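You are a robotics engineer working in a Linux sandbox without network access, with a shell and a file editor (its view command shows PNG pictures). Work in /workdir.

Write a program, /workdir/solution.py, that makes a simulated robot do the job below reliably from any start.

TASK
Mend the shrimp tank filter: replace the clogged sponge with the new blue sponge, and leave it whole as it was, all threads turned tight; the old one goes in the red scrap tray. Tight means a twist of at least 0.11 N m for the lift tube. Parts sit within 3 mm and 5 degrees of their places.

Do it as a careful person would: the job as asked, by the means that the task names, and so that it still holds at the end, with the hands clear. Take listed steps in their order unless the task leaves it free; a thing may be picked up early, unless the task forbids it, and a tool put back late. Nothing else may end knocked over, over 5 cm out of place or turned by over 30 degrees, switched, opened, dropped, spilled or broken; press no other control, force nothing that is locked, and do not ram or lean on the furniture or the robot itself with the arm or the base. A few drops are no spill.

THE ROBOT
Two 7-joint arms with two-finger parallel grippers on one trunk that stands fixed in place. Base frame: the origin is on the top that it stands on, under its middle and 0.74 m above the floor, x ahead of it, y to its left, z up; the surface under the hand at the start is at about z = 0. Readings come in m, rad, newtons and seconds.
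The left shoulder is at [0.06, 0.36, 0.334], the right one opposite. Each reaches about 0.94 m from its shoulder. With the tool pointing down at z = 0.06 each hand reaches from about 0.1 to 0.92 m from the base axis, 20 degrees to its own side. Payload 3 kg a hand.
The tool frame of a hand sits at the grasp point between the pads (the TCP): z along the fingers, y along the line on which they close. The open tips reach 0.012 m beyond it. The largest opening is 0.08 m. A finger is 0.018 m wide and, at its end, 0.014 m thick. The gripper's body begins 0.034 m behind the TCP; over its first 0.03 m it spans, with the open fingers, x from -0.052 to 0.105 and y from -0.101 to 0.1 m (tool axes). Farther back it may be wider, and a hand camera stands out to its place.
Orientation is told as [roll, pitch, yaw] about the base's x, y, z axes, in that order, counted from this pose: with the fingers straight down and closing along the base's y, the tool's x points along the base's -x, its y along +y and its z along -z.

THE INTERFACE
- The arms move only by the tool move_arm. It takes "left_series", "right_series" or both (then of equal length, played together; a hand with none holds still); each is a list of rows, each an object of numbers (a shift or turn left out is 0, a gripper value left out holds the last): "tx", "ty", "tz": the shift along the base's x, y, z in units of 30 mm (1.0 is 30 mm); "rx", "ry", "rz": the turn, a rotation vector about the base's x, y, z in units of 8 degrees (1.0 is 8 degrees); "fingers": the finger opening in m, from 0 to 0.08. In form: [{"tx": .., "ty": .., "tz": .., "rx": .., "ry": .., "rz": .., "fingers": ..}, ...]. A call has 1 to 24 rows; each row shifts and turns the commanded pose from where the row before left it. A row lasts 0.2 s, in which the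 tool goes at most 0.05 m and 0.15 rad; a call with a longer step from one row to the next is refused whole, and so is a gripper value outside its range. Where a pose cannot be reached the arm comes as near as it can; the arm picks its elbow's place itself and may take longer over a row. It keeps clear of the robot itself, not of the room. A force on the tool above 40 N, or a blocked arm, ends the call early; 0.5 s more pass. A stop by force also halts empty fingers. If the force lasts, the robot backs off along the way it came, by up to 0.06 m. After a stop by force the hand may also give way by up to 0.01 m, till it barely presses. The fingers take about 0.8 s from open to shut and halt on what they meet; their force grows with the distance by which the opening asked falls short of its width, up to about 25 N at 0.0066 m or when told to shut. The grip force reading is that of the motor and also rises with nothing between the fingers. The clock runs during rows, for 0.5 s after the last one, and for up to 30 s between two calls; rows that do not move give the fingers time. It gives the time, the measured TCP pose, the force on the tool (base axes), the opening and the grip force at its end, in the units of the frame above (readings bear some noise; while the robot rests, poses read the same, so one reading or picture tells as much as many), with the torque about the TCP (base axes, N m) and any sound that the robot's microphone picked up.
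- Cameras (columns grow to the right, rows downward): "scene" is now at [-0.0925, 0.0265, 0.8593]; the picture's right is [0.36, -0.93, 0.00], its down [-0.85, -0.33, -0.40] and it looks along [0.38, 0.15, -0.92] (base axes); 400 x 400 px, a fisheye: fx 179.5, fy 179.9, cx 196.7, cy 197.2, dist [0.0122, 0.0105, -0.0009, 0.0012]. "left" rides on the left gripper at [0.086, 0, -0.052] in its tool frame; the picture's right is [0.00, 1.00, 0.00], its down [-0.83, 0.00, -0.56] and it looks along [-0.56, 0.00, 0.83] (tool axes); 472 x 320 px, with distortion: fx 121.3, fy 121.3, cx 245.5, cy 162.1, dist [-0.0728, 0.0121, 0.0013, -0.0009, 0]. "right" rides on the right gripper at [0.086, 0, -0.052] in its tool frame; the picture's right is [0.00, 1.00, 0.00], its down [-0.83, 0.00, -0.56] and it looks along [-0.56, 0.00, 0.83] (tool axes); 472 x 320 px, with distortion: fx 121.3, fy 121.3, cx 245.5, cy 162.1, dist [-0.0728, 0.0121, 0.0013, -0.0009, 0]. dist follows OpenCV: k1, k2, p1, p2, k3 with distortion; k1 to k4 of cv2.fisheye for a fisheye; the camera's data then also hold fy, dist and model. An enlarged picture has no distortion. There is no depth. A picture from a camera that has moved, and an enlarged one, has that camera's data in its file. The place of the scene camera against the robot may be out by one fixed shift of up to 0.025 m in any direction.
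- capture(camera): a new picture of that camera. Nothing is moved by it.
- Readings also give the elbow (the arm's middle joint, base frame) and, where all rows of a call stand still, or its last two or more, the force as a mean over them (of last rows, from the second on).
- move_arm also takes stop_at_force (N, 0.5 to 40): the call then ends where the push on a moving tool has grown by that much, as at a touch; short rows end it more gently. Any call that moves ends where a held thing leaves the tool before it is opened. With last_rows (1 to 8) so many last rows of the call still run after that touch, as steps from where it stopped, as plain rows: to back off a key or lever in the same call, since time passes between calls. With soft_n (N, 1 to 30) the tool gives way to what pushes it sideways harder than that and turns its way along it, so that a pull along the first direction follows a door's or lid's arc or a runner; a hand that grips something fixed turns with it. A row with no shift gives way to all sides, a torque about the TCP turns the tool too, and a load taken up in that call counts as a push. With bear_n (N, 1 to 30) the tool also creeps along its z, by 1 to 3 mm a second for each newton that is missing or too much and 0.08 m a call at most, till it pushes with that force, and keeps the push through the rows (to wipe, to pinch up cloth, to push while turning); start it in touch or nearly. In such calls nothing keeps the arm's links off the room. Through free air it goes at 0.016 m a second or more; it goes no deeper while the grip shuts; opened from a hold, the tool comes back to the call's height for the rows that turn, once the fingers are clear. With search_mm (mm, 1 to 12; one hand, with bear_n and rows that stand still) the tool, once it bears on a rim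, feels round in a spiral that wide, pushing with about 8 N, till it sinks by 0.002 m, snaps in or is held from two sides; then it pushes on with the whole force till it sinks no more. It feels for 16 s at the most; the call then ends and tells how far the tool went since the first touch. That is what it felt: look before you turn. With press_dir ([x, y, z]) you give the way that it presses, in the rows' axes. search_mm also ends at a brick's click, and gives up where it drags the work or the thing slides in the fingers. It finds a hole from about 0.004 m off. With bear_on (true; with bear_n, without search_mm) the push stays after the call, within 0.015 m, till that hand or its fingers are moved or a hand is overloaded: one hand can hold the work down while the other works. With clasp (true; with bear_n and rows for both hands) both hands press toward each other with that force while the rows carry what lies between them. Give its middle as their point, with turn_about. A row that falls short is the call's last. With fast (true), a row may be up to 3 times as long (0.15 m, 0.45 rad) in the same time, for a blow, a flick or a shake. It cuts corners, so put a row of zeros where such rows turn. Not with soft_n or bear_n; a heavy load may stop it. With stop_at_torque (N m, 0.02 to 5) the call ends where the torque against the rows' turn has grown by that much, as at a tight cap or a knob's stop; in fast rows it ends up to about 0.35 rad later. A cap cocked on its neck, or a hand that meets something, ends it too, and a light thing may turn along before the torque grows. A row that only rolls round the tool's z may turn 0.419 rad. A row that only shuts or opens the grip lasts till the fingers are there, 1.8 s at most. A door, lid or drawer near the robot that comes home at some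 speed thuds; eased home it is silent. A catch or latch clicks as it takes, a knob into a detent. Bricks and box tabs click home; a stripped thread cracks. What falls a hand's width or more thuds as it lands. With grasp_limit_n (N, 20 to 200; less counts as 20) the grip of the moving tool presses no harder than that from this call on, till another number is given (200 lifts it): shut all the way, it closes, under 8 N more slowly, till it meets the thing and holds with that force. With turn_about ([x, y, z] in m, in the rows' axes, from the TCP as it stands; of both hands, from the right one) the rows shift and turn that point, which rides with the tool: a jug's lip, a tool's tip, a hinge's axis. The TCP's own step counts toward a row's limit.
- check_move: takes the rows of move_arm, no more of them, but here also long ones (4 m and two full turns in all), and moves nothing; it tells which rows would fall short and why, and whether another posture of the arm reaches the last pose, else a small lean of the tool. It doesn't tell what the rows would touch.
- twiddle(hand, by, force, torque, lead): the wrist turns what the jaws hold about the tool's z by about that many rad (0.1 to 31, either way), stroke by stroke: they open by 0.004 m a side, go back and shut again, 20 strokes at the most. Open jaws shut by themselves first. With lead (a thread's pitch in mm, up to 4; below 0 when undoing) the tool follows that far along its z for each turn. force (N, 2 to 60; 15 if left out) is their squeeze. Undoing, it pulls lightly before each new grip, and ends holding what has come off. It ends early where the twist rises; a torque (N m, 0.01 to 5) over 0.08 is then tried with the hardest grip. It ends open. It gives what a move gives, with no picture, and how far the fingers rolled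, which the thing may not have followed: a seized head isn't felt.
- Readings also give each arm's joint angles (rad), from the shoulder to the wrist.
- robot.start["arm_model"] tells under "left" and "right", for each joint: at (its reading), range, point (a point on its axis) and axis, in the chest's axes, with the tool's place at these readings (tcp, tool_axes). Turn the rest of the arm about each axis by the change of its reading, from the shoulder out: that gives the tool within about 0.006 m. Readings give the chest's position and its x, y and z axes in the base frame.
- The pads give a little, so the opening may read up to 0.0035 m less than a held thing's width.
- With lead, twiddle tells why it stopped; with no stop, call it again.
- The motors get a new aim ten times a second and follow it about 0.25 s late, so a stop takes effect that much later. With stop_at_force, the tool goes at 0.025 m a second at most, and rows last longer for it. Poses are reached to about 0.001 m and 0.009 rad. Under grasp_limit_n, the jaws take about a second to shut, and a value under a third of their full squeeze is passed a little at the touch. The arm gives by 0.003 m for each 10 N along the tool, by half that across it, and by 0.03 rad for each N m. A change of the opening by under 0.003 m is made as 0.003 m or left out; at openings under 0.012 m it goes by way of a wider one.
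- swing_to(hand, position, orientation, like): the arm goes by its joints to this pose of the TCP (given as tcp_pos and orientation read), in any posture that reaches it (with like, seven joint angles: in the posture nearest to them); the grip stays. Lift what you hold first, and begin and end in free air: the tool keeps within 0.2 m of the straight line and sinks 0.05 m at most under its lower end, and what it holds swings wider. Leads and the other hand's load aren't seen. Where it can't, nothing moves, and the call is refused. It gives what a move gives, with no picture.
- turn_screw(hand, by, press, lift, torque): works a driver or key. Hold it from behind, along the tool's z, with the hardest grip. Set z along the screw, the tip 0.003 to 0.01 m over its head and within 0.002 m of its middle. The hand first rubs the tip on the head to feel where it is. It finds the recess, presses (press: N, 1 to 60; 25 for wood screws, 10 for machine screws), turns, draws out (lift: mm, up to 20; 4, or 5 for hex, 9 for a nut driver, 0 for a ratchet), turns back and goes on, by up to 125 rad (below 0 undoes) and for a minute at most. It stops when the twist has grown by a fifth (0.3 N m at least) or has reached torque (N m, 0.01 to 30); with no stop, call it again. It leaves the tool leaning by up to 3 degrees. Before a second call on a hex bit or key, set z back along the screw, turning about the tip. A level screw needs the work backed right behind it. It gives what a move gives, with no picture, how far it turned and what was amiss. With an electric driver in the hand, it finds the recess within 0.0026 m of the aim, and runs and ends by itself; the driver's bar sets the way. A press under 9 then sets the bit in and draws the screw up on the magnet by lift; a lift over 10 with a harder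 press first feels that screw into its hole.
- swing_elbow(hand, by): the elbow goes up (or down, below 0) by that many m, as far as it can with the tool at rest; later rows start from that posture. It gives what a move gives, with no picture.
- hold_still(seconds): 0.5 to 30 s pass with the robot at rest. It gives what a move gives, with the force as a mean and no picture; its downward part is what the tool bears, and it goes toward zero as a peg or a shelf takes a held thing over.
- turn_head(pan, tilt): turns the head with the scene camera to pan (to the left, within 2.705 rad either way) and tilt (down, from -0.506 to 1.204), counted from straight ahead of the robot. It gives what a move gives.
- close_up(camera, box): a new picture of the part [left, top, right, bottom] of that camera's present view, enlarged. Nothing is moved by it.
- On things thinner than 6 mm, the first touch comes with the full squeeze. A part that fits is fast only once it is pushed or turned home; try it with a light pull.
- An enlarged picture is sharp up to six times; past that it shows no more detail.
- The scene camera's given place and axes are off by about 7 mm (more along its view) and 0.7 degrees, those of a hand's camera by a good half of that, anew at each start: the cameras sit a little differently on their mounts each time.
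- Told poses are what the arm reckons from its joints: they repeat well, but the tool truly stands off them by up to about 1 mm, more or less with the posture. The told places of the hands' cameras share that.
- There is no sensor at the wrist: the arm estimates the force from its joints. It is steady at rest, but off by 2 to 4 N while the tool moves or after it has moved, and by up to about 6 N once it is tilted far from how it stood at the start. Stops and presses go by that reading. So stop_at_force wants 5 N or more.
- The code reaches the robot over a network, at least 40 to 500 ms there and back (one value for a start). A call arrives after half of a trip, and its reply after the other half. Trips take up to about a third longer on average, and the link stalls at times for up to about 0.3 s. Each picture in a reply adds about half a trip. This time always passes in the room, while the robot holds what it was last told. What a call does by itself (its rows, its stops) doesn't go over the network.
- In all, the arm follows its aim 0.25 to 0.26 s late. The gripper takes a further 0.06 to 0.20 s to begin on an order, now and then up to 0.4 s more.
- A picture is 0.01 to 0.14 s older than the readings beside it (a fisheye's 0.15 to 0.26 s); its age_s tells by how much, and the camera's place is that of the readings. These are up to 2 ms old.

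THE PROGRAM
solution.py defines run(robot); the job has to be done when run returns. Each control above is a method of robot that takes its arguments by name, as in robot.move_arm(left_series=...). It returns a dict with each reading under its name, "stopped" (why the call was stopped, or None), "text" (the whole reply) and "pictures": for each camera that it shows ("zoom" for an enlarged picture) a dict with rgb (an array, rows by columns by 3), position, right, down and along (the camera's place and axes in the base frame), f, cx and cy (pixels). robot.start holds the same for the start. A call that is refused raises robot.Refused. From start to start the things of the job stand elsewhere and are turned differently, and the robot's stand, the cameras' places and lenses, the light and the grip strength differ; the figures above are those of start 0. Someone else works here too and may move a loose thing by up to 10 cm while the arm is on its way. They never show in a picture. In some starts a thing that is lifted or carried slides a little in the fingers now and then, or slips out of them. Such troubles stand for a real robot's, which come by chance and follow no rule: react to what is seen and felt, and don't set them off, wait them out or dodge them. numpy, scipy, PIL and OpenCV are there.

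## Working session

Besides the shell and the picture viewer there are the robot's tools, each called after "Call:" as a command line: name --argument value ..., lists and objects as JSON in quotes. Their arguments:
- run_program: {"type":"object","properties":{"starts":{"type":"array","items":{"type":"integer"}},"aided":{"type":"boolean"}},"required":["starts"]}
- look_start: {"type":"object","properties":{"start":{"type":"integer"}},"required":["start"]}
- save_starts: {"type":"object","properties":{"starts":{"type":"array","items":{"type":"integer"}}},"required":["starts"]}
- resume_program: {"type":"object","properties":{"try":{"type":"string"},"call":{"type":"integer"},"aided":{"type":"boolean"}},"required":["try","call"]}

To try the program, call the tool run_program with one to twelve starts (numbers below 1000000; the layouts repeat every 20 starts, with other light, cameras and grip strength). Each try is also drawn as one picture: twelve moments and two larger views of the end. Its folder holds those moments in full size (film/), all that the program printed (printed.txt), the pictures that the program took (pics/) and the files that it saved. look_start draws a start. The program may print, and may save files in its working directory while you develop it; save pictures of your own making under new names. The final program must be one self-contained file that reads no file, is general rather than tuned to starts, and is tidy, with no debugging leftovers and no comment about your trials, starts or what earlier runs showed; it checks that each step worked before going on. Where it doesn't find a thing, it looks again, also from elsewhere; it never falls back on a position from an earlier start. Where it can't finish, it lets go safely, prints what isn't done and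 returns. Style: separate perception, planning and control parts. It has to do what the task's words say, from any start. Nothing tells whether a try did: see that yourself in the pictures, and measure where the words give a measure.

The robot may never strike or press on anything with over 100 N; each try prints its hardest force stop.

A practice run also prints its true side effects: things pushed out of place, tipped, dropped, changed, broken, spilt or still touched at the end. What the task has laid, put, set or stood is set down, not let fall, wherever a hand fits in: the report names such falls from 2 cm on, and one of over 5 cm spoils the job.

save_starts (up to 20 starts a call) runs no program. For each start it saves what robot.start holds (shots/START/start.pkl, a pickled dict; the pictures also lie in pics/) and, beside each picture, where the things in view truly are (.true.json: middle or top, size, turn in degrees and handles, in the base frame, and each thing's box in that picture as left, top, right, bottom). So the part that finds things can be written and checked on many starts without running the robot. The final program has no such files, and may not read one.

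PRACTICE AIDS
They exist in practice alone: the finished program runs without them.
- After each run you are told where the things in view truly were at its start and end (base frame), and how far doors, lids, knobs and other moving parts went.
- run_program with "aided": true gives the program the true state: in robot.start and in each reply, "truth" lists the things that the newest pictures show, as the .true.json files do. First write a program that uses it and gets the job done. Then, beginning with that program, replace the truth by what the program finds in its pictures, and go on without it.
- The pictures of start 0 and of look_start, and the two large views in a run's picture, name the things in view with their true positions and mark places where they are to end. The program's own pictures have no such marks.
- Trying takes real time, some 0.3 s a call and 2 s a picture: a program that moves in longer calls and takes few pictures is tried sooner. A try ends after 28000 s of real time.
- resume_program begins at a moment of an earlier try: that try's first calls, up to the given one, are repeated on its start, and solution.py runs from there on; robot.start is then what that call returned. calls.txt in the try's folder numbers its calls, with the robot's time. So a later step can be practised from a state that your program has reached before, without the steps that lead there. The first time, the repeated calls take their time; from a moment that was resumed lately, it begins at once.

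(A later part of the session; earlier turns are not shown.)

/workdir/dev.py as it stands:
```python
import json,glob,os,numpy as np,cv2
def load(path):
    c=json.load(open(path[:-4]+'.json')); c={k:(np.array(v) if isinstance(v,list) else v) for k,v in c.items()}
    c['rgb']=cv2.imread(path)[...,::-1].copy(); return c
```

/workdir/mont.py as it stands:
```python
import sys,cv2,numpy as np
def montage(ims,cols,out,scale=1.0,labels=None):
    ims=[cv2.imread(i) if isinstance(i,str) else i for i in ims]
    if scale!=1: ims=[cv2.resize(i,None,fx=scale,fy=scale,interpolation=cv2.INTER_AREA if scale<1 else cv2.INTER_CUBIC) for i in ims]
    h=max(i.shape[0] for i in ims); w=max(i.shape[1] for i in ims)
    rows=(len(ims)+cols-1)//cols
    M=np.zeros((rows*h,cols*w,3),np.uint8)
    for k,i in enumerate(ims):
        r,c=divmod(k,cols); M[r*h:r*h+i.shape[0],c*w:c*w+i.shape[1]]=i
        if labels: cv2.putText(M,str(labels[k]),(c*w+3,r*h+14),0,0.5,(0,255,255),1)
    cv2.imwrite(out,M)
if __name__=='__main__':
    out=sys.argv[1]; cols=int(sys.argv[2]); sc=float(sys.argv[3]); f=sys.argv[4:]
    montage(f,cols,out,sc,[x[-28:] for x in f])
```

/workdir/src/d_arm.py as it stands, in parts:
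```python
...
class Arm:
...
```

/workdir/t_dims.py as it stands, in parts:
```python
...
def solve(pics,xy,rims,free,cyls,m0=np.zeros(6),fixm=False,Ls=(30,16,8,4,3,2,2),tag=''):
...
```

Call:
run_program --starts '[2,16]' --aided true

```text
start 2: the program ran to its end; ended at 418 s after 370 calls; force stops 1, the hardest at 40 N; side effects: none; picture: runs/012_start2/film.png
truly, at the start (base frame, m): sponge filter foot middle [0.234, 0.142, 0.068], turned -55.0 degrees; filter stone basket middle [0.234, 0.142, 0.032], turned -55.0 degrees; blue sponge middle [0.373, 0.008, 0.018], turned 37.0 degrees; white sponge middle [0.234, 0.142, 0.093], turned -55.0 degrees; filter top plate middle [0.234, 0.142, 0.114], turned -55.0 degrees; lift tube middle [0.234, 0.142, 0.157], turned -55.0 degrees; clogged sponge middle [0.234, 0.142, 0.062], turned -55.0 degrees; filter scrap top [0.517, -0.101, 0.004], turned -53.0 degrees; sponge filter leaflet middle [0.458, 0.272, 0.133], turned -38.0 degrees; red scrap tray middle [0.517, -0.101, 0.015], turned -53.0 degrees
truly, at the end (base frame, m): sponge filter foot middle [0.235, 0.141, 0.068], turned -55.0 degrees; filter stone basket middle [0.235, 0.141, 0.032], turned -55.0 degrees; blue sponge middle [0.235, 0.141, 0.062], turned 17.0 degrees; white sponge middle [0.235, 0.141, 0.093], turned -50.0 degrees; filter top plate middle [0.235, 0.141, 0.114], turned -62.0 degrees; lift tube middle [0.235, 0.141, 0.157], turned 1.0 degrees; clogged sponge middle [0.511, -0.094, 0.022], turned -91.0 degrees; filter scrap top [0.517, -0.101, 0.004], turned -53.0 degrees; sponge filter leaflet middle [0.458, 0.272, 0.133], turned -38.0 degrees; red scrap tray middle [0.517, -0.101, 0.015],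 turned -53.0 degrees
tilt 0 op 0.0291 30.8
 281.4 mount filter top plate (0, 0)
 281.4    heading rel 90 gap 0.098
 286.1    in hand before [-1.5 -1.1  0.2] tilt 0 op 0.0291 31.1
 289.9    in hand over [-0.6 -0.2  0.9] tilt 1 op 0.0291 30.2
 291.5    z 0.126 None [ 0.4 -0.2 19.8] [ 0.2  0.6 -1.1]
 291.5    in hand enter [-1.1 -1.  -0. ] tilt 1 op 0.0291 31.2
 292.9    z 0.112 None [ 0.3 -0.3  5.7] [ 1.4 -0.3 -0.6]
 292.9    in hand enter [-0.2 -1.2 -0.1] tilt 1 op 0.0291 31.0
 293.8    z 0.106 None [0.6 0.  0.2] [-0.2  0.   0.2]
 293.8    in hand enter [-0.6 -0.3  0.4] tilt 0 op 0.0291 30.7
 296.8     topp [0.234, 0.142, 0.114] y-61 t0 filtf [0.234, 0.141, 0.068] y-55 t0
 296.8 pick lift tube
 296.8    heading rel 90 gap 0.028
 308.4    shut 0.0206 31.0
 309.6    in hand lifted [-0.3 -1.   0.6] tilt 0 op 0.0206 31.1
 309.6 mount lift tube (0, 0)
 309.6    heading rel 90 gap 0.116
 313.2    in hand before [-0.  -0.6  0.2] tilt 1 op 0.0206 31.0
 314.7    in hand over [ 0.4 -0.9  0.6] tilt 0 op 0.0206 30.7
 326.7    in hand over [-0.5  0.5  0.1] tilt 0 op 0.0206 30.6
 328.4    touch stopped in row 1 (right hand): the force [0.1 0.4 9. ] [0.5 0.  1.2]
 328.4    in hand enter [-0.4  0.2  0.2] tilt 0 op 0.0206 31.3
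 332.9 stroke 0 stopped in row 10 (right hand): the torque grew by the amount asked; t F 8.5 0.9 turned 74 sink 0.0006 [-0.29, 0.02, 0.22] filtf [0.234, 0.141, 0.068] y-55 t0 liftt [0.234, 0.141, 0.165] y-12 t0
 349.1 stroke 1 None F 8.48 9.5 turned 239 sink 0.0018 [-0.33, 0.09, 0.17] filtf [0.234, 0.141, 0.068] y-55 t0 liftt [0.234, 0.141, 0.163] y108 t0
 364.9 stroke 2 None F 7.62 8.4 turned 239 sink 0.0020 [-0.39, 0.23, 0.01] filtf [0.235, 0.141, 0.068] y-55 t0 liftt [0.234, 0.141, 0.161] y-132 t0
 382.3 stroke 3 None F 8.29 9.3 turned 239 sink 0.0018 [-0.19, 0.09, 0.07] filtf [0.235, 0.141, 0.068] y-56 t0 liftt [0.235, 0.142, 0.159] y-12 t0
 392.6 stroke 4 stopped in row 7 (right hand): the torque grew by the amount asked; th F 9.43 0.5 turned 35 sink 0.0004 [-0.35, 0.21, 0.07] filtf [0.235, 0.141, 0.068] y-56 t0 liftt [0.235, 0.141, 0.159] y-47 t0
 401.3 stroke 5 stopped in row 12 (right hand): the torque grew by the amount asked; t F 8.23 1.1 turned 92 sink 0.0008 [-0.01, -0.05, 0.13] filtf [0.235, 0.141, 0.068] y-56 t0 liftt [0.235, 0.141, 0.158] y-139 t0
 414.7 stroke 6 stopped in row 4 (right hand): the torque grew by the amount asked; th F 7.63 0.6 turned -141 sink 0.0018 [-0.03, -0.17, 0.01] filtf [0.235, 0.141, 0.068] y-55 t0 liftt [0.235, 0.141, 0.156] y1 t0

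start 16: the program ran to its end; ended at 453 s after 325 calls; force stops 0; side effects: filter plate is still touched; picture: runs/012_start16/film.png
truly, at the start (base frame, m): sponge filter foot middle [0.196, 0.266, 0.068], turned -75.0 degrees; filter stone basket middle [0.196, 0.266, 0.032], turned -75.0 degrees; blue sponge middle [0.258, 0.12, 0.018], turned 140.0 degrees; white sponge middle [0.196, 0.266, 0.093], turned -75.0 degrees; filter top plate middle [0.196, 0.266, 0.114], turned -75.0 degrees; lift tube middle [0.196, 0.266, 0.157], turned -75.0 degrees; clogged sponge middle [0.196, 0.266, 0.062], turned -75.0 degrees; filter scrap top [0.435, 0.015, 0.004], turned -28.0 degrees; sponge filter leaflet middle [0.371, 0.442, 0.133], turned -50.0 degrees; red scrap tray middle [0.435, 0.015, 0.015], turned -28.0 degrees
truly, at the end (base frame, m): sponge filter foot middle [0.198, 0.266, 0.068], turned -75.0 degrees; filter stone basket middle [0.198, 0.266, 0.032], turned -75.0 degrees; blue sponge middle [0.197, 0.266, 0.062], turned 137.0 degrees; white sponge middle [0.197, 0.266, 0.093], turned -72.0 degrees; filter top plate middle [0.381, 0.141, 0.028], turned 136.0 degrees; lift tube middle [0.212, -0.025, 0.035], turned 61.0 degrees; clogged sponge middle [0.42, 0.009, 0.022], turned -132.0 degrees; filter scrap top [0.435, 0.015, 0.004], turned -28.0 degrees; red scrap tray middle [0.435, 0.015, 0.015], turned -28.0 degrees; sponge filter leaflet middle [0.371, 0.442, 0.133], turned -50.0 degrees
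y (np.float64(0.004908368208112694), -0.01, -0.012)
 312.4 put clogged sponge [0.421 0.009 0.004]
 312.4    heading rel 40 gap 0.005
 322.4    in hand before [0.  0.4 2.5] tilt 0 op 0.0524 2.0
 326.4    set None z -0.0014
 330.4     clogs [0.42, 0.009, 0.022] y-132 t0
 330.4 pick blue sponge
 330.4    heading rel 80 gap 0.028
 346.4    shut 0.0533 0.8
 348.1    in hand lifted [-1.2  0.4  1.7] tilt 1 op 0.0526 1.3
 348.1 mount blue sponge (0, 0)
 348.1    heading rel 70 gap 0.060
 352.7    in hand before [-1.3  0.1  4.7] tilt 1 op 0.0526 0.3
 356.4    in hand over [-1.5  0.4  6. ] tilt 1 op 0.0526 0.4
 359.5    z 0.126 None [ 0.1  0.4 82. ] [-0.7  0.1  0.6]
 359.5    in hand enter [-1.5 -0.3  5.7] tilt 1 op 0.0526 0.3
 361.7    z 0.112 None [ 0.1  0.3 68. ] [-1.8 -1.2  1. ]
 361.7    in hand enter [-1.4 -0.2  5.7] tilt 1 op 0.0526 0.1
 366.6    z 0.044 stopped in row 2 (right hand): the force [-0.1  0.   0.2] [-0.7 -0.3  2.3]
 366.6    in hand enter [-1.4  0.2  4.9] tilt 0 op 0.0526 0.3
 371.9     blues [0.198, 0.266, 0.062] y136 t0 filtf [0.198, 0.266, 0.068] y-75 t0
 371.9 pick white sponge
 371.9    heading rel 130 gap 0.012
 399.8    shut 0.0518 1.5
 401.4    in hand lifted [0.7 0.1 1.3] tilt 0 op 0.0518 1.8
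 401.4 mount white sponge (0, 0)
 401.4    heading rel 70 gap 0.060
 408.2    in hand before [0.1 0.4 1.1] tilt 1 op 0.0517 1.5
 411.8    in hand over [ 0.5 -0.4  2. ] tilt 0 op 0.0519 2.5
 414.9    z 0.126 None [-0.5  0.4 45.4] [-1.3  0.4  0.6]
 414.9    in hand enter [ 0.3 -0.2  2.5] tilt 0 op 0.0518 1.9
 417.1    z 0.112 None [-0.7  0.4 32.2] [-0.8  0.5  1.7]
 417.1    in hand enter [ 0.2 -0.1  3.3] tilt 3 op 0.0517 1.0
 420.2    z 0.08 None [0.3 0.4 0.2] [-0.8 -1.3  2.2]
 420.2    in hand enter [ 0.2 -0.1  1.3] tilt 0 op 0.0518 2.0
 425.0     whits [0.197, 0.266, 0.093] y-72 t0 filtf [0.198, 0.266, 0.068] y-75 t0
 425.0 pick filter top plate
 425.0    heading rel 90 gap 0.028
 440.6    shut 0.0286 43.8
 442.2    in hand lifted [0.2 0.6 0.1] tilt 0 op 0.0286 43.9
 442.2 mount filter top plate (0, 0)
 442.2    heading rel 220 gap 0.024
 442.2 SETBACK no route [0.3808 0.1404 0.0386]
 448.6 liftt [0.212, -0.025, 0.035] y61 t0 topp [0.381, 0.141, 0.028] y136 t0 whits [0.197, 0.266, 0.093] y-72 t0 clogs [0.42, 0.009, 0.022] y-132 t0 blues [0.197, 0.266, 0.062] y137 t0
 451.7 liftt [0.212, -0.025, 0.035] y61 t0 topp [0.381, 0.141, 0.028] y136 t0 whits [0.197, 0.266, 0.093] y-72 t0 clogs [0.42, 0.009, 0.022] y-132 t0 blues [0.197, 0.266, 0.062] y137 t0
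```

```bash
cd /workdir
head -75 runs/012_start2/printed.txt | cut -c1-190; grep -n -i "stop\|force" runs/012_start2/calls.txt | head
```

```text
   2.0 left None
   5.4 left None
  29.1 range ++++++++++++++
  43.4 down None
  51.8 stroke 0 None F 0.42 10.13 11.81 None rise 0.0016 filtf [0.234, 0.141, 0.068] y-55 t0 liftt [0.234, 0.141, 0.159] y-175 t0
  64.9 stroke 1 None F -0.41 6.91 9.58 None rise 0.0021 filtf [0.234, 0.141, 0.068] y-55 t0 liftt [0.234, 0.141, 0.161] y64 t0
  78.0 stroke 2 None F 0.18 9.33 10.4 None rise 0.0016 filtf [0.234, 0.141, 0.068] y-55 t0 liftt [0.234, 0.141, 0.163] y-55 t0
  92.9 stroke 3 None F -0.17 9.36 13.01 [ 0.85  1.31 -5.07] rise 0.0019 filtf [0.234, 0.141, 0.069] y-55 t0 liftt [0.234, 0.141, 0.166] y-175 t0
 107.9 stroke 4 None F -1.14 7.31 7.95 [ 0.27 -0.93 -0.52] rise 0.0009 filtf [0.234, 0.141, 0.068] y-55 t0 liftt [0.234, 0.141, 0.169] y64 t0
 109.2    in hand lifted [-0.2  0.1 -0.2] tilt 0 op 0.0207 30.9
 109.2 put lift tube [ 0.225 -0.02   0.   ]
 109.2    heading rel 90 gap 0.028
 120.9    in hand before [ 0.  -1.1 -0.6] tilt 0 op 0.0206 31.0
 123.0    set stopped in row 1 (right hand): the force z -0.0003
 126.2     liftt [0.227, -0.02, 0.035] y166 t0
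 126.2 pick filter top plate
 126.2    heading rel 90 gap 0.098
 136.5    shut 0.0288 30.9
 138.7    in hand lifted [-0.8 -0.2  0.2] tilt 0 op 0.0288 31.0
 138.7     filtf [0.234, 0.141, 0.068] y-55 t0
 138.7 put filter top plate [ 0.345 -0.115  0.   ]
 138.7    heading rel 90 gap 0.024
 145.2    in hand before [-0.1 -0.6  0. ] tilt 0 op 0.0288 31.0
 147.2    set stopped in row 1 (right hand): the force z 0.0001
 150.4     topp [0.345, -0.115, 0.008] y-85 t0
 150.4 pick white sponge
 150.4    heading rel 70 gap 0.057
 165.2    shut 0.0529 0.0
 168.0    in hand lifted [-0.5 -1.   5.6] tilt 1 op 0.0531 0.5
 168.0     filtf [0.234, 0.141, 0.068] y-55 t0
 168.0 put white sponge [ 0.42  -0.215  0.   ]
 168.0    heading rel 70 gap 0.030
 175.6    in hand before [0.3 0.1 5.4] tilt 1 op 0.0531 0.3
 177.1    set None z -0.0013
 180.1     whits [0.42, -0.215, 0.013] y-100 t0
 180.1 pick clogged sponge
 180.1    heading rel 70 gap 0.033
 192.9    shut 0.0533 0.8
 193.6    slipstop op 0.0532 0.5 z [0.2341 0.1406 0.0727] clogs [0.234, 0.14, 0.063] y-54 t0
 197.3    in hand lifted [-0.8 -0.2  8.9] tilt 1 op 0.0531 0.2
 197.3     filtf [0.234, 0.141, 0.068] y-55 t0
 197.3 tray (np.float64(0.0012498633521628652), -0.01, 0)
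 197.3 put clogged sponge [ 0.511 -0.093  0.004]
 197.3    heading rel 70 gap 0.001
 205.1    in hand before [-0.8 -0.4  9. ] tilt 1 op 0.0531 0.3
 207.2    set None z -0.0006
 210.2     clogs [0.511, -0.094, 0.022] y-91 t0
 210.2 pick blue sponge
 210.2    heading rel 110 gap 0.020
 220.2    shut 0.0532 0.1
 221.4    in hand lifted [-0.3 -0.9  0.9] tilt 0 op 0.0532 0.9
 221.4 mount blue sponge (0, 0)
 221.4    heading rel 70 gap 0.033
 223.6    slipstop op 0.0531 0.7 z [0.3193 0.0639 0.1174] blues [0.32, 0.063, 0.106] y25 t0
 224.9    in hand before [-0.9 -1.1  2.6] tilt 1 op 0.0531 0.1
 227.2    in hand over [-1.4 -0.4  3.1] tilt 2 op 0.0531 0.3
 228.8    z 0.126 None [ 0.5 -0.3 82. ] [-1.3  0.6  0.8]
 228.8    in hand enter [-1.1 -0.5  3.6] tilt 2 op 0.0532 0.5
 230.1    z 0.112 None [-0.2  0.3 67.4] [-1.4 -0.4  0. ]
 230.1    in hand enter [-1.2 -1.2  4. ] tilt 1 op 0.0532 0.8
 233.6    z 0.044 None [ 0.1 -0.3 -0.2] [0.8 1.1 0.2]
 233.6    in hand enter [-0.6 -0.9  2.4] tilt 0 op 0.0533 0.2
 237.7     blues [0.234, 0.141, 0.062] y17 t0 filtf [0.234, 0.141, 0.068] y-55 t0
 237.7 pick white sponge
 237.7    heading rel 70 gap 0.030
 249.2    shut 0.0528 1.6
 250.4    in hand lifted [ 0.4 -0.9 -0.5] tilt 1 op 0.0528 1.1
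 250.4 mount white sponge (0, 0)
 250.4    heading rel 70 gap 0.057
 254.5    in hand before [ 0.4 -1.1  0. ] tilt 0 op 0.0528 0.9
 257.6    in hand over [0.1 0.1 0.4] tilt 0 op 0.0528 0.9
 259.2    z 0.126 None [-0.2  0.1 46.2] [0.6 0.4 0.4]
 259.2    in hand enter [ 0.8 -0.3  0.2] tilt 0 op 0.0528 1.0
 260.5    z 0.112 None [-0.1  0.  32.1] [0.  0.5 0.3]
 260.5    in hand enter [ 0.3 -1.  -0.9] tilt 1 op 0.0528 1.1
```

```bash
cd /workdir && head -52 runs/012_start16/printed.txt | cut -c1-190
```

```text
   2.4 left None
   6.3 left None
  37.9 range ++---+++++++++
  63.0 down None
  73.3 stroke 0 None F 0.25 5.55 8.03 None rise 0.0012 filtf [0.196, 0.266, 0.068] y-75 t0 liftt [0.196, 0.266, 0.158] y65 t0
  87.7 stroke 1 None F -0.41 7.18 7.79 None rise 0.0012 filtf [0.196, 0.266, 0.068] y-74 t0 liftt [0.196, 0.266, 0.159] y-155 t0
 102.0 stroke 2 None F 0.86 8.78 9.3 None rise 0.0013 filtf [0.196, 0.266, 0.068] y-74 t0 liftt [0.196, 0.266, 0.16] y-16 t0
 116.0 stroke 3 None F -0.62 7.67 6.02 None rise 0.0015 filtf [0.196, 0.266, 0.068] y-74 t0 liftt [0.196, 0.266, 0.162] y124 t0
 130.5 stroke 4 None F -0.02 5.45 9.48 None rise 0.0014 filtf [0.197, 0.266, 0.068] y-75 t0 liftt [0.197, 0.267, 0.163] y-97 t0
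 144.6 stroke 5 None F -1.6 6.47 4.72 None rise 0.0016 filtf [0.197, 0.265, 0.068] y-75 t0 liftt [0.197, 0.265, 0.164] y44 t0
 161.5 stroke 6 None F -1.38 6.79 7.85 [-1.23 -2.46 -6.3 ] rise 0.0014 filtf [0.197, 0.266, 0.07] y-75 t0 liftt [0.197, 0.266, 0.167] y-176 t0
 177.8 stroke 7 None F -0.45 7.71 8.43 [-1.14 -0.42 -3.07] rise 0.0012 filtf [0.198, 0.266, 0.068] y-75 t0 liftt [0.197, 0.266, 0.17] y-36 t0
 180.1    in hand lifted [0.2 0.7 0.9] tilt 0 op 0.0209 44.0
 180.1 put lift tube [ 0.21  -0.025  0.   ]
 180.1    heading rel 90 gap 0.051
 191.3    in hand before [-1.   0.1  0.5] tilt 0 op 0.0209 43.8
 195.0    set stopped in row 1 (right hand): the force z -0.0001
 199.0     liftt [0.212, -0.025, 0.035] y61 t0
 199.0 pick filter top plate
 199.0    heading rel 220 gap 0.024
 216.2    shut 0.0286 44.2
 218.8    in hand lifted [-0.5 -0.6  0.2] tilt 0 op 0.0286 44.0
 218.8     filtf [0.198, 0.266, 0.068] y-75 t0
 218.8 put filter top plate [0.38 0.14 0.  ]
 218.8    heading rel 90 gap 0.028
 231.8    in hand before [-0.9  0.3  0.1] tilt 0 op 0.0286 44.3
 235.4    set stopped in row 1 (right hand): the force z -0.0000
 239.3     topp [0.381, 0.14, 0.008] y136 t0
 239.3 pick white sponge
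 239.3    heading rel 70 gap 0.060
 256.8    shut 0.0529 1.5
 259.9    in hand lifted [0.1 0.1 3.2] tilt 1 op 0.0532 2.6
 259.9     filtf [0.198, 0.266, 0.068] y-75 t0
 259.9 put white sponge [0.51 0.14 0.  ]
 259.9    heading rel 130 gap 0.013
 279.6    in hand before [0.1 0.1 3.1] tilt 0 op 0.0531 2.0
 282.7    set None z -0.0006
 286.5     whits [0.509, 0.139, 0.013] y-44 t0
 286.5 pick clogged sponge
 286.5    heading rel 70 gap 0.060
 308.4    shut 0.0524 1.3
 312.4    in hand lifted [-0.1  0.2  3. ] tilt 0 op 0.0524 1.3
 312.4     filtf [0.198, 0.266, 0.068] y-75 t0
 312.4 tray (np.float64(0.004908368208112694), -0.01, -0.012)
 312.4 put clogged sponge [0.421 0.009 0.004]
 312.4    heading rel 40 gap 0.005
 322.4    in hand before [0.  0.4 2.5] tilt 0 op 0.0524 2.0
 326.4    set None z -0.0014
 330.4     clogs [0.42, 0.009, 0.022] y-132 t0
 330.4 pick blue sponge
 330.4    heading rel 80 gap 0.028
 346.4    shut 0.0533 0.8
```

```bash
cd /workdir && awk '{print $4}' runs/012_start2/calls.txt | sort | uniq -c; awk 'NF>4' runs/012_start2/calls.txt | head -20; tail -22 runs/012_start2/calls.txt | tr '\n' ';'; ls -la runs/012_start2 | head; sed -n 76,84p runs/012_start2/printed.txt | cut -c1-200
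```

```text
     24 capture
     52 check_move
     84 close_up
    208 move_arm
      2 swing_to
349 387.2 s move_arm;350 388.0 s move_arm;351 389.2 s move_arm;352 390.4 s move_arm;353 392.6 s move_arm;354 392.7 s close_up;355 393.8 s move_arm;356 394.8 s move_arm;357 396.4 s move_arm;358 397.6 s move_arm;359 401.3 s move_arm;360 401.4 s close_up;361 402.5 s move_arm;362 404.5 s move_arm;363 405.7 s move_arm;364 406.9 s move_arm;365 413.5 s move_arm;366 414.7 s move_arm;367 414.8 s close_up;368 415.9 s move_arm;369 417.9 s move_arm;370 418.0 s close_up;total 24220
drwxr-xr-x  4 agent agent     4096 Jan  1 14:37 .
drwxr-xr-x 23 agent agent     4096 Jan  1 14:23 ..
-rw-r--r--  1 agent agent     7657 Jan  1  1970 calls.txt
drwxr-xr-x  2 agent agent     4096 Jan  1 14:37 film
-rw-r--r--  1 agent agent  1143344 Jan  1  1970 film.png
-rw-r--r--  1 agent agent 23564512 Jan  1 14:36 log.pkl
-rw-r--r--  1 agent agent    12980 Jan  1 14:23 map.png
drwxr-xr-x  2 agent agent    12288 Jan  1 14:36 pics
-rw-r--r--  1 agent agent     6854 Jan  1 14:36 printed.txt
 262.6    z 0.08 None [-0.3 -0.1 -0.4] [-1.5 -0.4  0.3]
 262.6    in hand enter [ 0.2 -0.8 -0.4] tilt 0 op 0.0526 0.4
 266.9     whits [0.234, 0.141, 0.093] y-50 t0 filtf [0.234, 0.141, 0.068] y-55 t0
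 266.9 pick filter top plate
 266.9    heading rel 90 gap 0.024
 271.1 MOVED [22. 96.  0.]
 271.1    heading rel 90 gap 0.047
 280.2    shut 0.0291 30.9
 281.4    in hand lifted [-0.3 -0.5  0. ] tilt 0 op 0.0291 30.8
```

View /workdir/runs/012_start2/film.png

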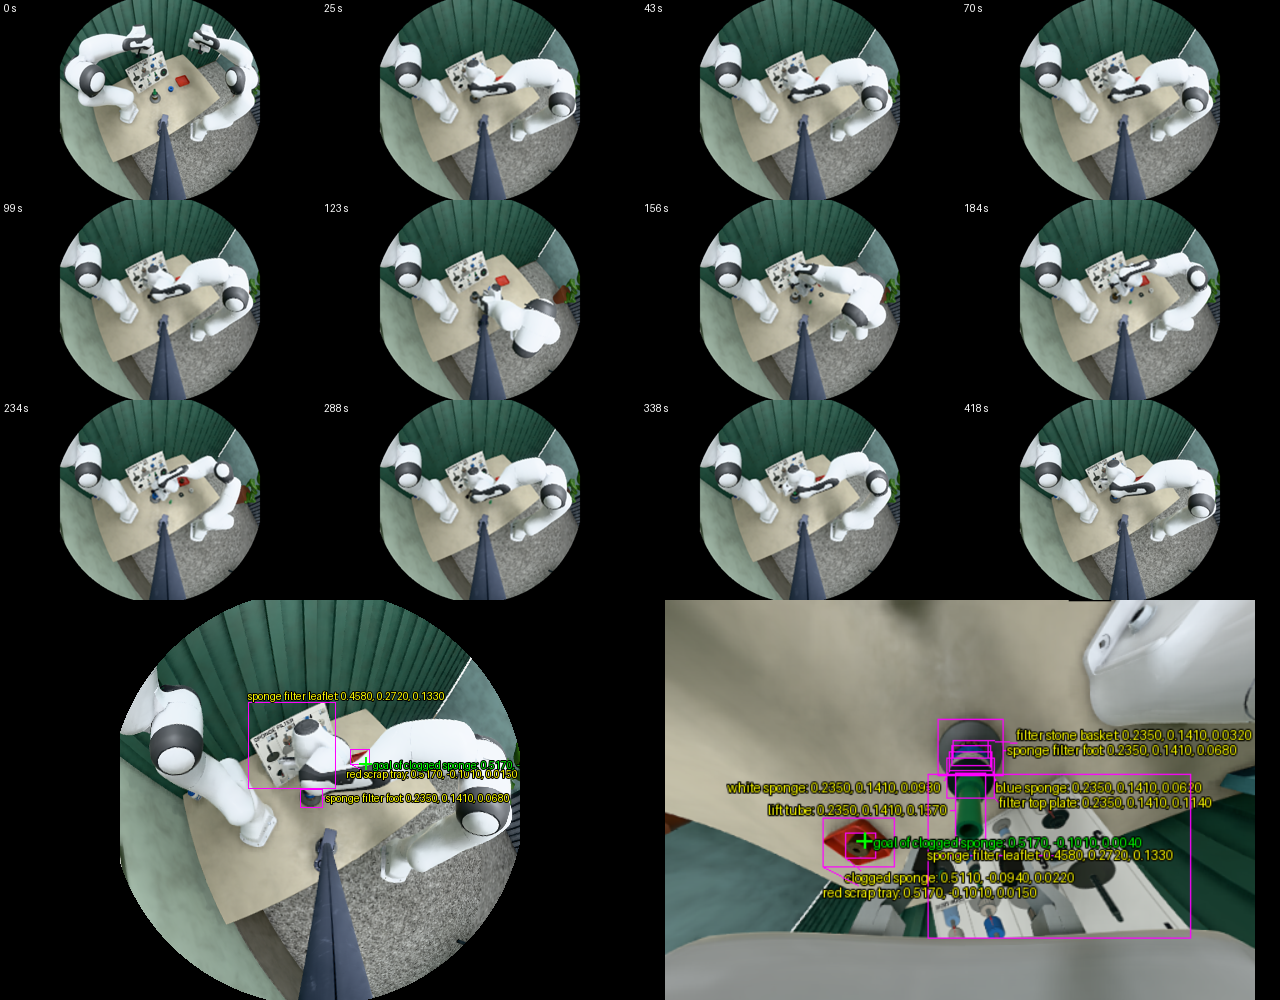

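```bash
cd /workdir
cat >> dev.py <<'E'
import pickle
def log(run):
    L=pickle.load(open(f'/workdir/runs/{run}/log.pkl','rb'))
    for i,e in enumerate(L):
        e['pic']['rgb']=cv2.imdecode(e['jpg'],1); e['i']=i
    return L
E
python3 - <<'E'
from dev import *
from mont import montage
L=log('012_start16')
Z=[e for e in L if 'dist' not in e['pic'] and e['tag'] not in('stroke','calib')]
Z=[e for e in Z if not(e['tag']=='around' and 'lift tube' in e['stack'] and e['i']>16)]
print(len(Z))
montage([e['pic']['rgb'][...,::-1] for e in Z],7,'v/a.png',0.56,['%d %s'%(e['i'],e['tag']) for e in Z])
E
```

```text
47
```

View /workdir/v/a.png

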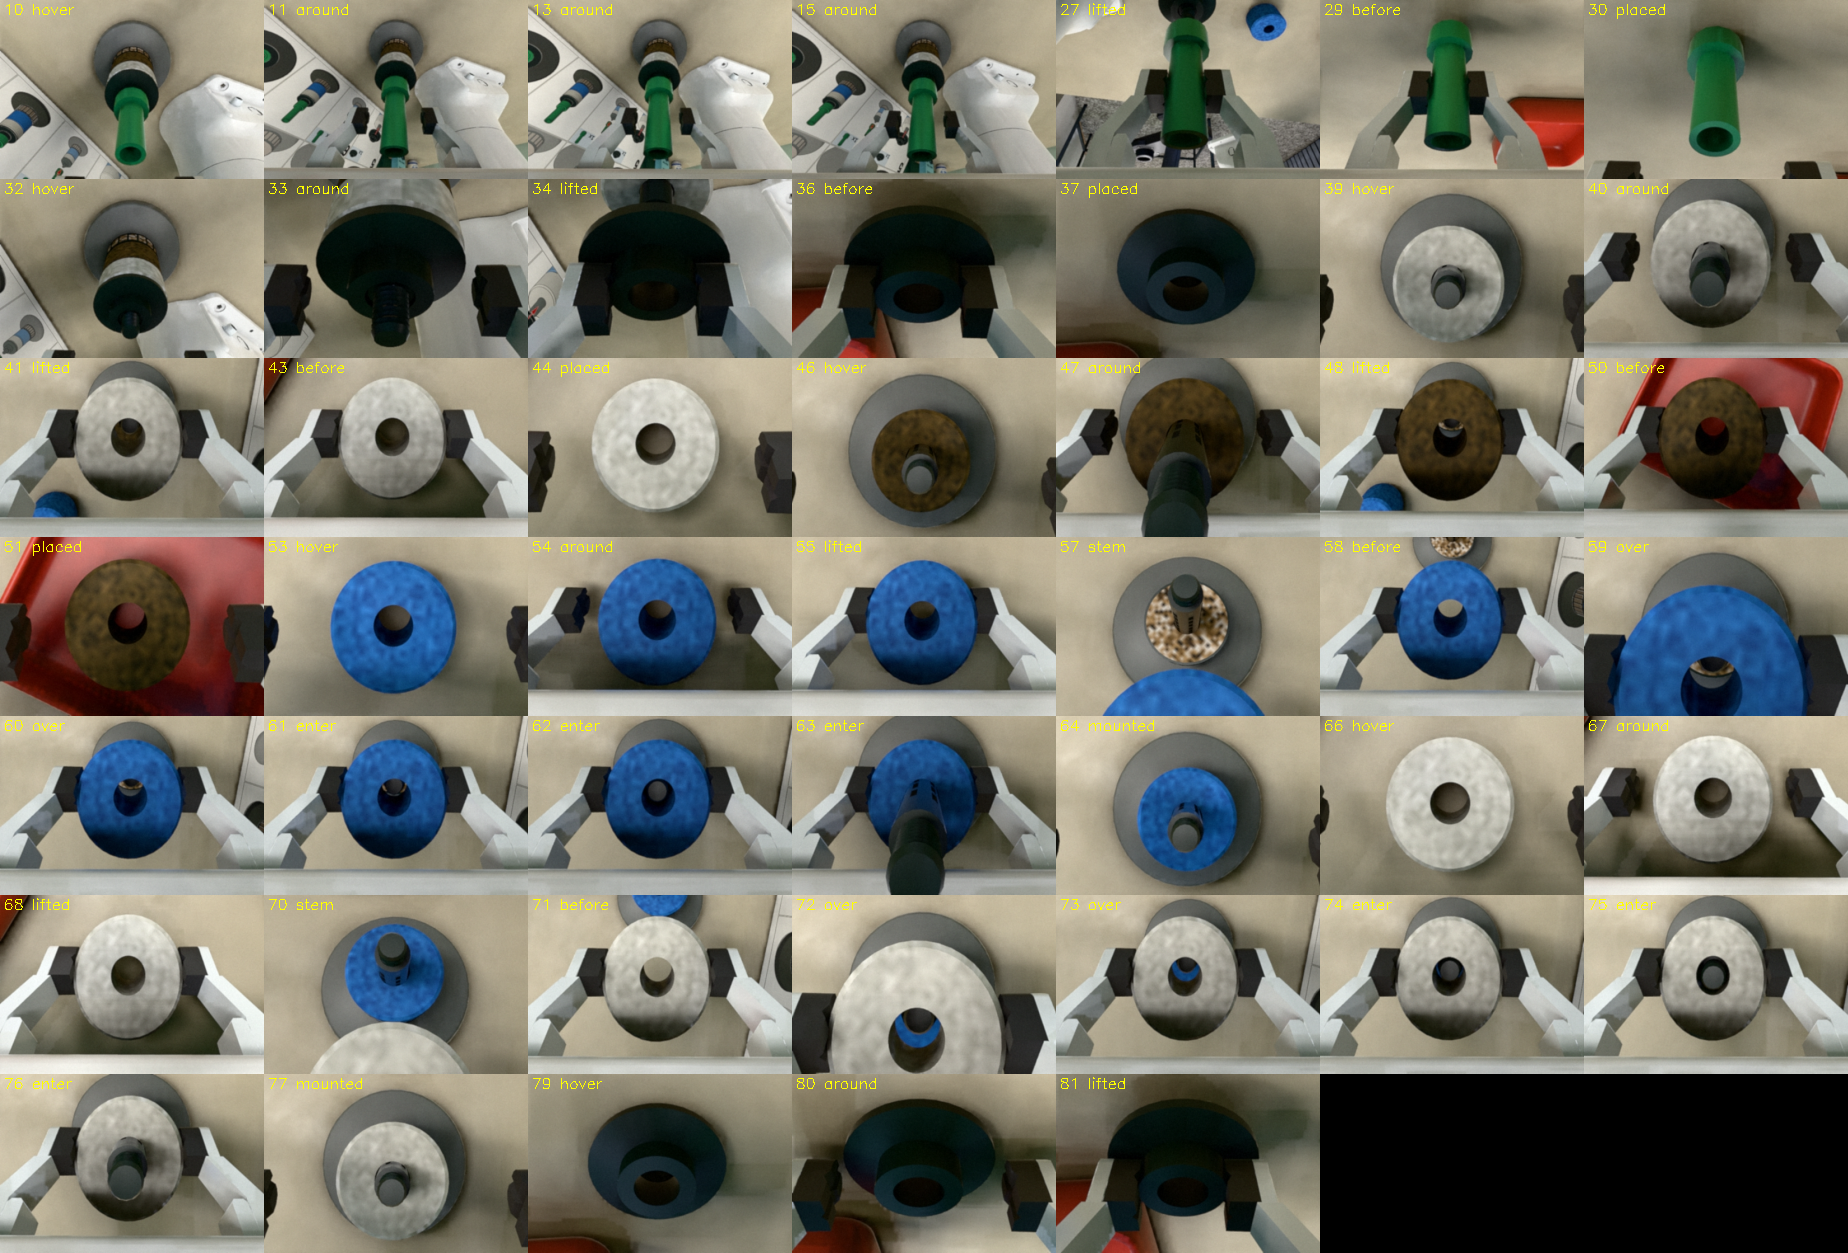

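```bash
cd /workdir && cat > t_dims2.py <<'E'
import t_dims as D
from t_dims import *
T=1e-7
allims=[]
for run in ('012_start2','012_start16'):
    L=log(run); Z=[e for e in L if 'dist' not in e['pic']]
    tr=lambda e,n:np.array(e['truth'][n]['centre'][:2])
    cal=[e for e in Z if e['tag']=='calib']
    cyls=[(.028,.02,.109),(.015,.11,.136),(.0105,.136,.192)]
    rims=dict(foot=(.058,.006),tube_o=(.0105,.192),tube_i=(.0075,.192),plate_t=(.028,.109),plate_b=(.028,.106),white_b=(.028,.081),clog_b=(.028,.044))
    free=dict(foot=(.0005,.003),plate_t=(T,.001),plate_b=(T,.001),white_b=(T,.001),clog_b=(T,.001))
    x,ims=solve([e['pic'] for e in cal],tr(cal[0],'sponge filter foot'),rims,free,cyls,tag=run+str(tr(cal[0],'sponge filter foot'))); m=x[:6]; allims+=ims[:1]
    def one(sel,name,rims,cyls,z0=0,k=1):
        D.BASE=list(rims)[:1]
        for e in [e for e in Z if sel(e)][:k]:
            R={n:(v[0],v[1]+z0) for n,v in rims.items()}; F={n:(v[2],v[3]) for n,v in rims.items()}
            x,ims=solve([e['pic']],tr(e,name),R,F,[(r,a+z0,b+z0) for r,a,b in cyls],m0=m,fixm=True,Ls=(10,5,3,2,2),tag='%d %s %s %s'%(e['i'],e['tag'],name,tr(e,name))); allims.extend(ims)
    S=.001
    n=len(Z)
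    one(lambda e:e['tag']=='placed','lift tube',dict(o=(.0105,.07,S,T),i=(.0075,.07,S,T),ct=(.0155,.014,S,.002),cb=(.0155,0,S,T)),[(.015,0,.014),(.0105,0,.07)])
    P=[e for e in Z if e['tag']=='placed']
    one(lambda e:e is P[1],'filter top plate',dict(t=(.028,.003,T,S),b=(.028,0,T,T),h=(.0145,.016,S,T),i=(.0088,.016,S,T),hb=(.0145,.003,S,S)),[(.028,0,.003),(.0145,0,.016)])
    one(lambda e:e is P[2],'white sponge',dict(o=(.028,.025,S,T),i=(.0088,.026,S,T),ib=(.0088,0,S,T)),[])
    one(lambda e:e['tag']=='hover' and e['i']>P[3]['i'],'blue sponge',dict(o=(.028,.035,S,T),i=(.0088,.036,S,T)),[])
    one(lambda e:e['tag']=='stem','sponge filter foot',dict(f=(.058,.006,S,T),b=(.028,.044,S,T),bi=(.026,.044,S,T),top=(.0048,.136,S,T),sh=(.008,.121,T,.002)),[(.008,0,.121),(.006,0,.135)])
montage(allims[:6],2,'v/a.png',0.9)
E
python3 t_dims2.py
```

```text
012_start2[0.234 0.142] mount mm [22.1048  4.045   7.2422] deg [-0.7208 -7.914  11.9632] xy [0.2339 0.1426] mad 0.39702375673297674
   foot       r 57.00 z 10.16  n 247 mad 0.57
   tube_o     r 10.50 z 192.00  n 345 mad 0.33
   tube_i     r 7.50 z 192.00  n 360 mad 0.31
   plate_t    r 28.00 z 109.67  n 280 mad 0.47
   plate_b    r 28.00 z 109.68  n 280 mad 0.48
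   white_b    r 28.00 z 84.29  n 150 mad 0.17
   clog_b     r 28.00 z 23.59  n 135 mad 0.38
24 placed lift tube [ 0.227 -0.02 ] mount mm [22.1048  4.045   7.2422] deg [-0.7208 -7.914  11.9632] xy [ 0.2272 -0.0197] mad 0.1973560765566839
   o          r 10.56 z 70.00  n 87 mad 0.21
   i          r 7.46 z 70.00  n 90 mad 0.09
   ct         r 16.31 z 13.60  n 35 mad 0.58
   cb         r 15.54 z 0.00  n 46 mad 0.51
31 placed filter top plate [ 0.345 -0.115] mount mm [22.1048  4.045   7.2422] deg [-0.7208 -7.914  11.9632] xy [ 0.3456 -0.1145] mad 0.20847407824870912
   t          r 28.00 z 4.26  n 90 mad 0.25
   b          r 28.00 z -0.00  n 33 mad 0.11
   h          r 15.11 z 16.00  n 86 mad 0.22
   i          r 8.79 z 16.00  n 90 mad 0.15
   hb         r 14.99 z 5.89  n 47 mad 0.14
38 placed white sponge [ 0.42  -0.215] mount mm [22.1048  4.045   7.2422] deg [-0.7208 -7.914  11.9632] xy [ 0.4188 -0.215 ] mad 0.9285889185204735
   o          r 27.80 z 25.00  n 44 mad 0.90
   i          r 9.03 z 26.00  n 59 mad 0.89
   ib         r 9.43 z 0.00  n 54 mad 0.94
48 hover blue sponge [0.373 0.008] mount mm [22.1048  4.045   7.2422] deg [-0.7208 -7.914  11.9632] xy [0.3725 0.0071] mad 0.9860658027513015
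   o          r 27.90 z 35.00  n 53 mad 0.96
   i          r 8.36 z 36.00  n 48 mad 1.19
53 stem sponge filter foot [0.234 0.141] mount mm [22.1048  4.045   7.2422] deg [-0.7208 -7.914  11.9632] xy [0.234  0.1385] mad 0.9321468410469947
   f          r 58.02 z 6.00  n 31 mad 0.88
   b          r 28.32 z 44.00  n 33 mad 0.90
   bi         r 25.23 z 44.00  n 45 mad 1.17
   top        r 4.74 z 136.00  n 33 mad 0.94
   sh         r 8.00 z 118.43  n 24 mad 0.67Traceback (most recent call last):
  File "/workdir/t_dims2.py", line 12, in <module>
    x,ims=solve([e['pic'] for e in cal],tr(cal[0],'sponge filter foot'),rims,free,cyls,tag=run+str(tr(cal[0],'sponge filter foot'))); m=x[:6]; allims+=ims[:1]
          ~~~~~^^^^^^^^^^^^^^^^^^^^^^^^^^^^^^^^^^^^^^^^^^^^^^^^^^^^^^^^^^^^^^^^^^^^^^^^^^^^^^^^^^^^^^^^^^^^^^^^^^^^^^^^^^^^^^^^^^^^^
  File "/workdir/t_dims.py", line 44, in solve
    y=least_squares(res,(x-x0)/sig,loss='cauchy',f_scale=max(.4,L/6)).x; x=x0+y*sig
      ~~~~~~~~~~~~~^^^^^^^^^^^^^^^^^^^^^^^^^^^^^^^^^^^^^^^^^^^^^^^^^^
    return func(*args, **kwargs)
    vector_fun = VectorFunction(
        fun_wrapped,
    ...<6 lines>...
        workers=workers
    )
    self._update_fun()
    ~~~~~~~~~~~~~~~~^^
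    self.f = self.fun_wrapped(xp_copy(self.x))
             ~~~~~~~~~~~~~~~~^^^^^^^^^^^^^^^^^
    return np.atleast_1d(self.fun(x))
                         ~~~~~~~~^^^
    return self.f(x, *self.args, **self.kwargs)
           ~~~~~~^^^^^^^^^^^^^^^^^^^^^^^^^^^^^^
  File "/workdir/t_dims.py", line 43, in res
    return o if split else np.r_[np.concatenate(o),y*0.5]
                                 ~~~~~~~~~~~~~~^^^
ValueError: need at least one array to concatenate
```

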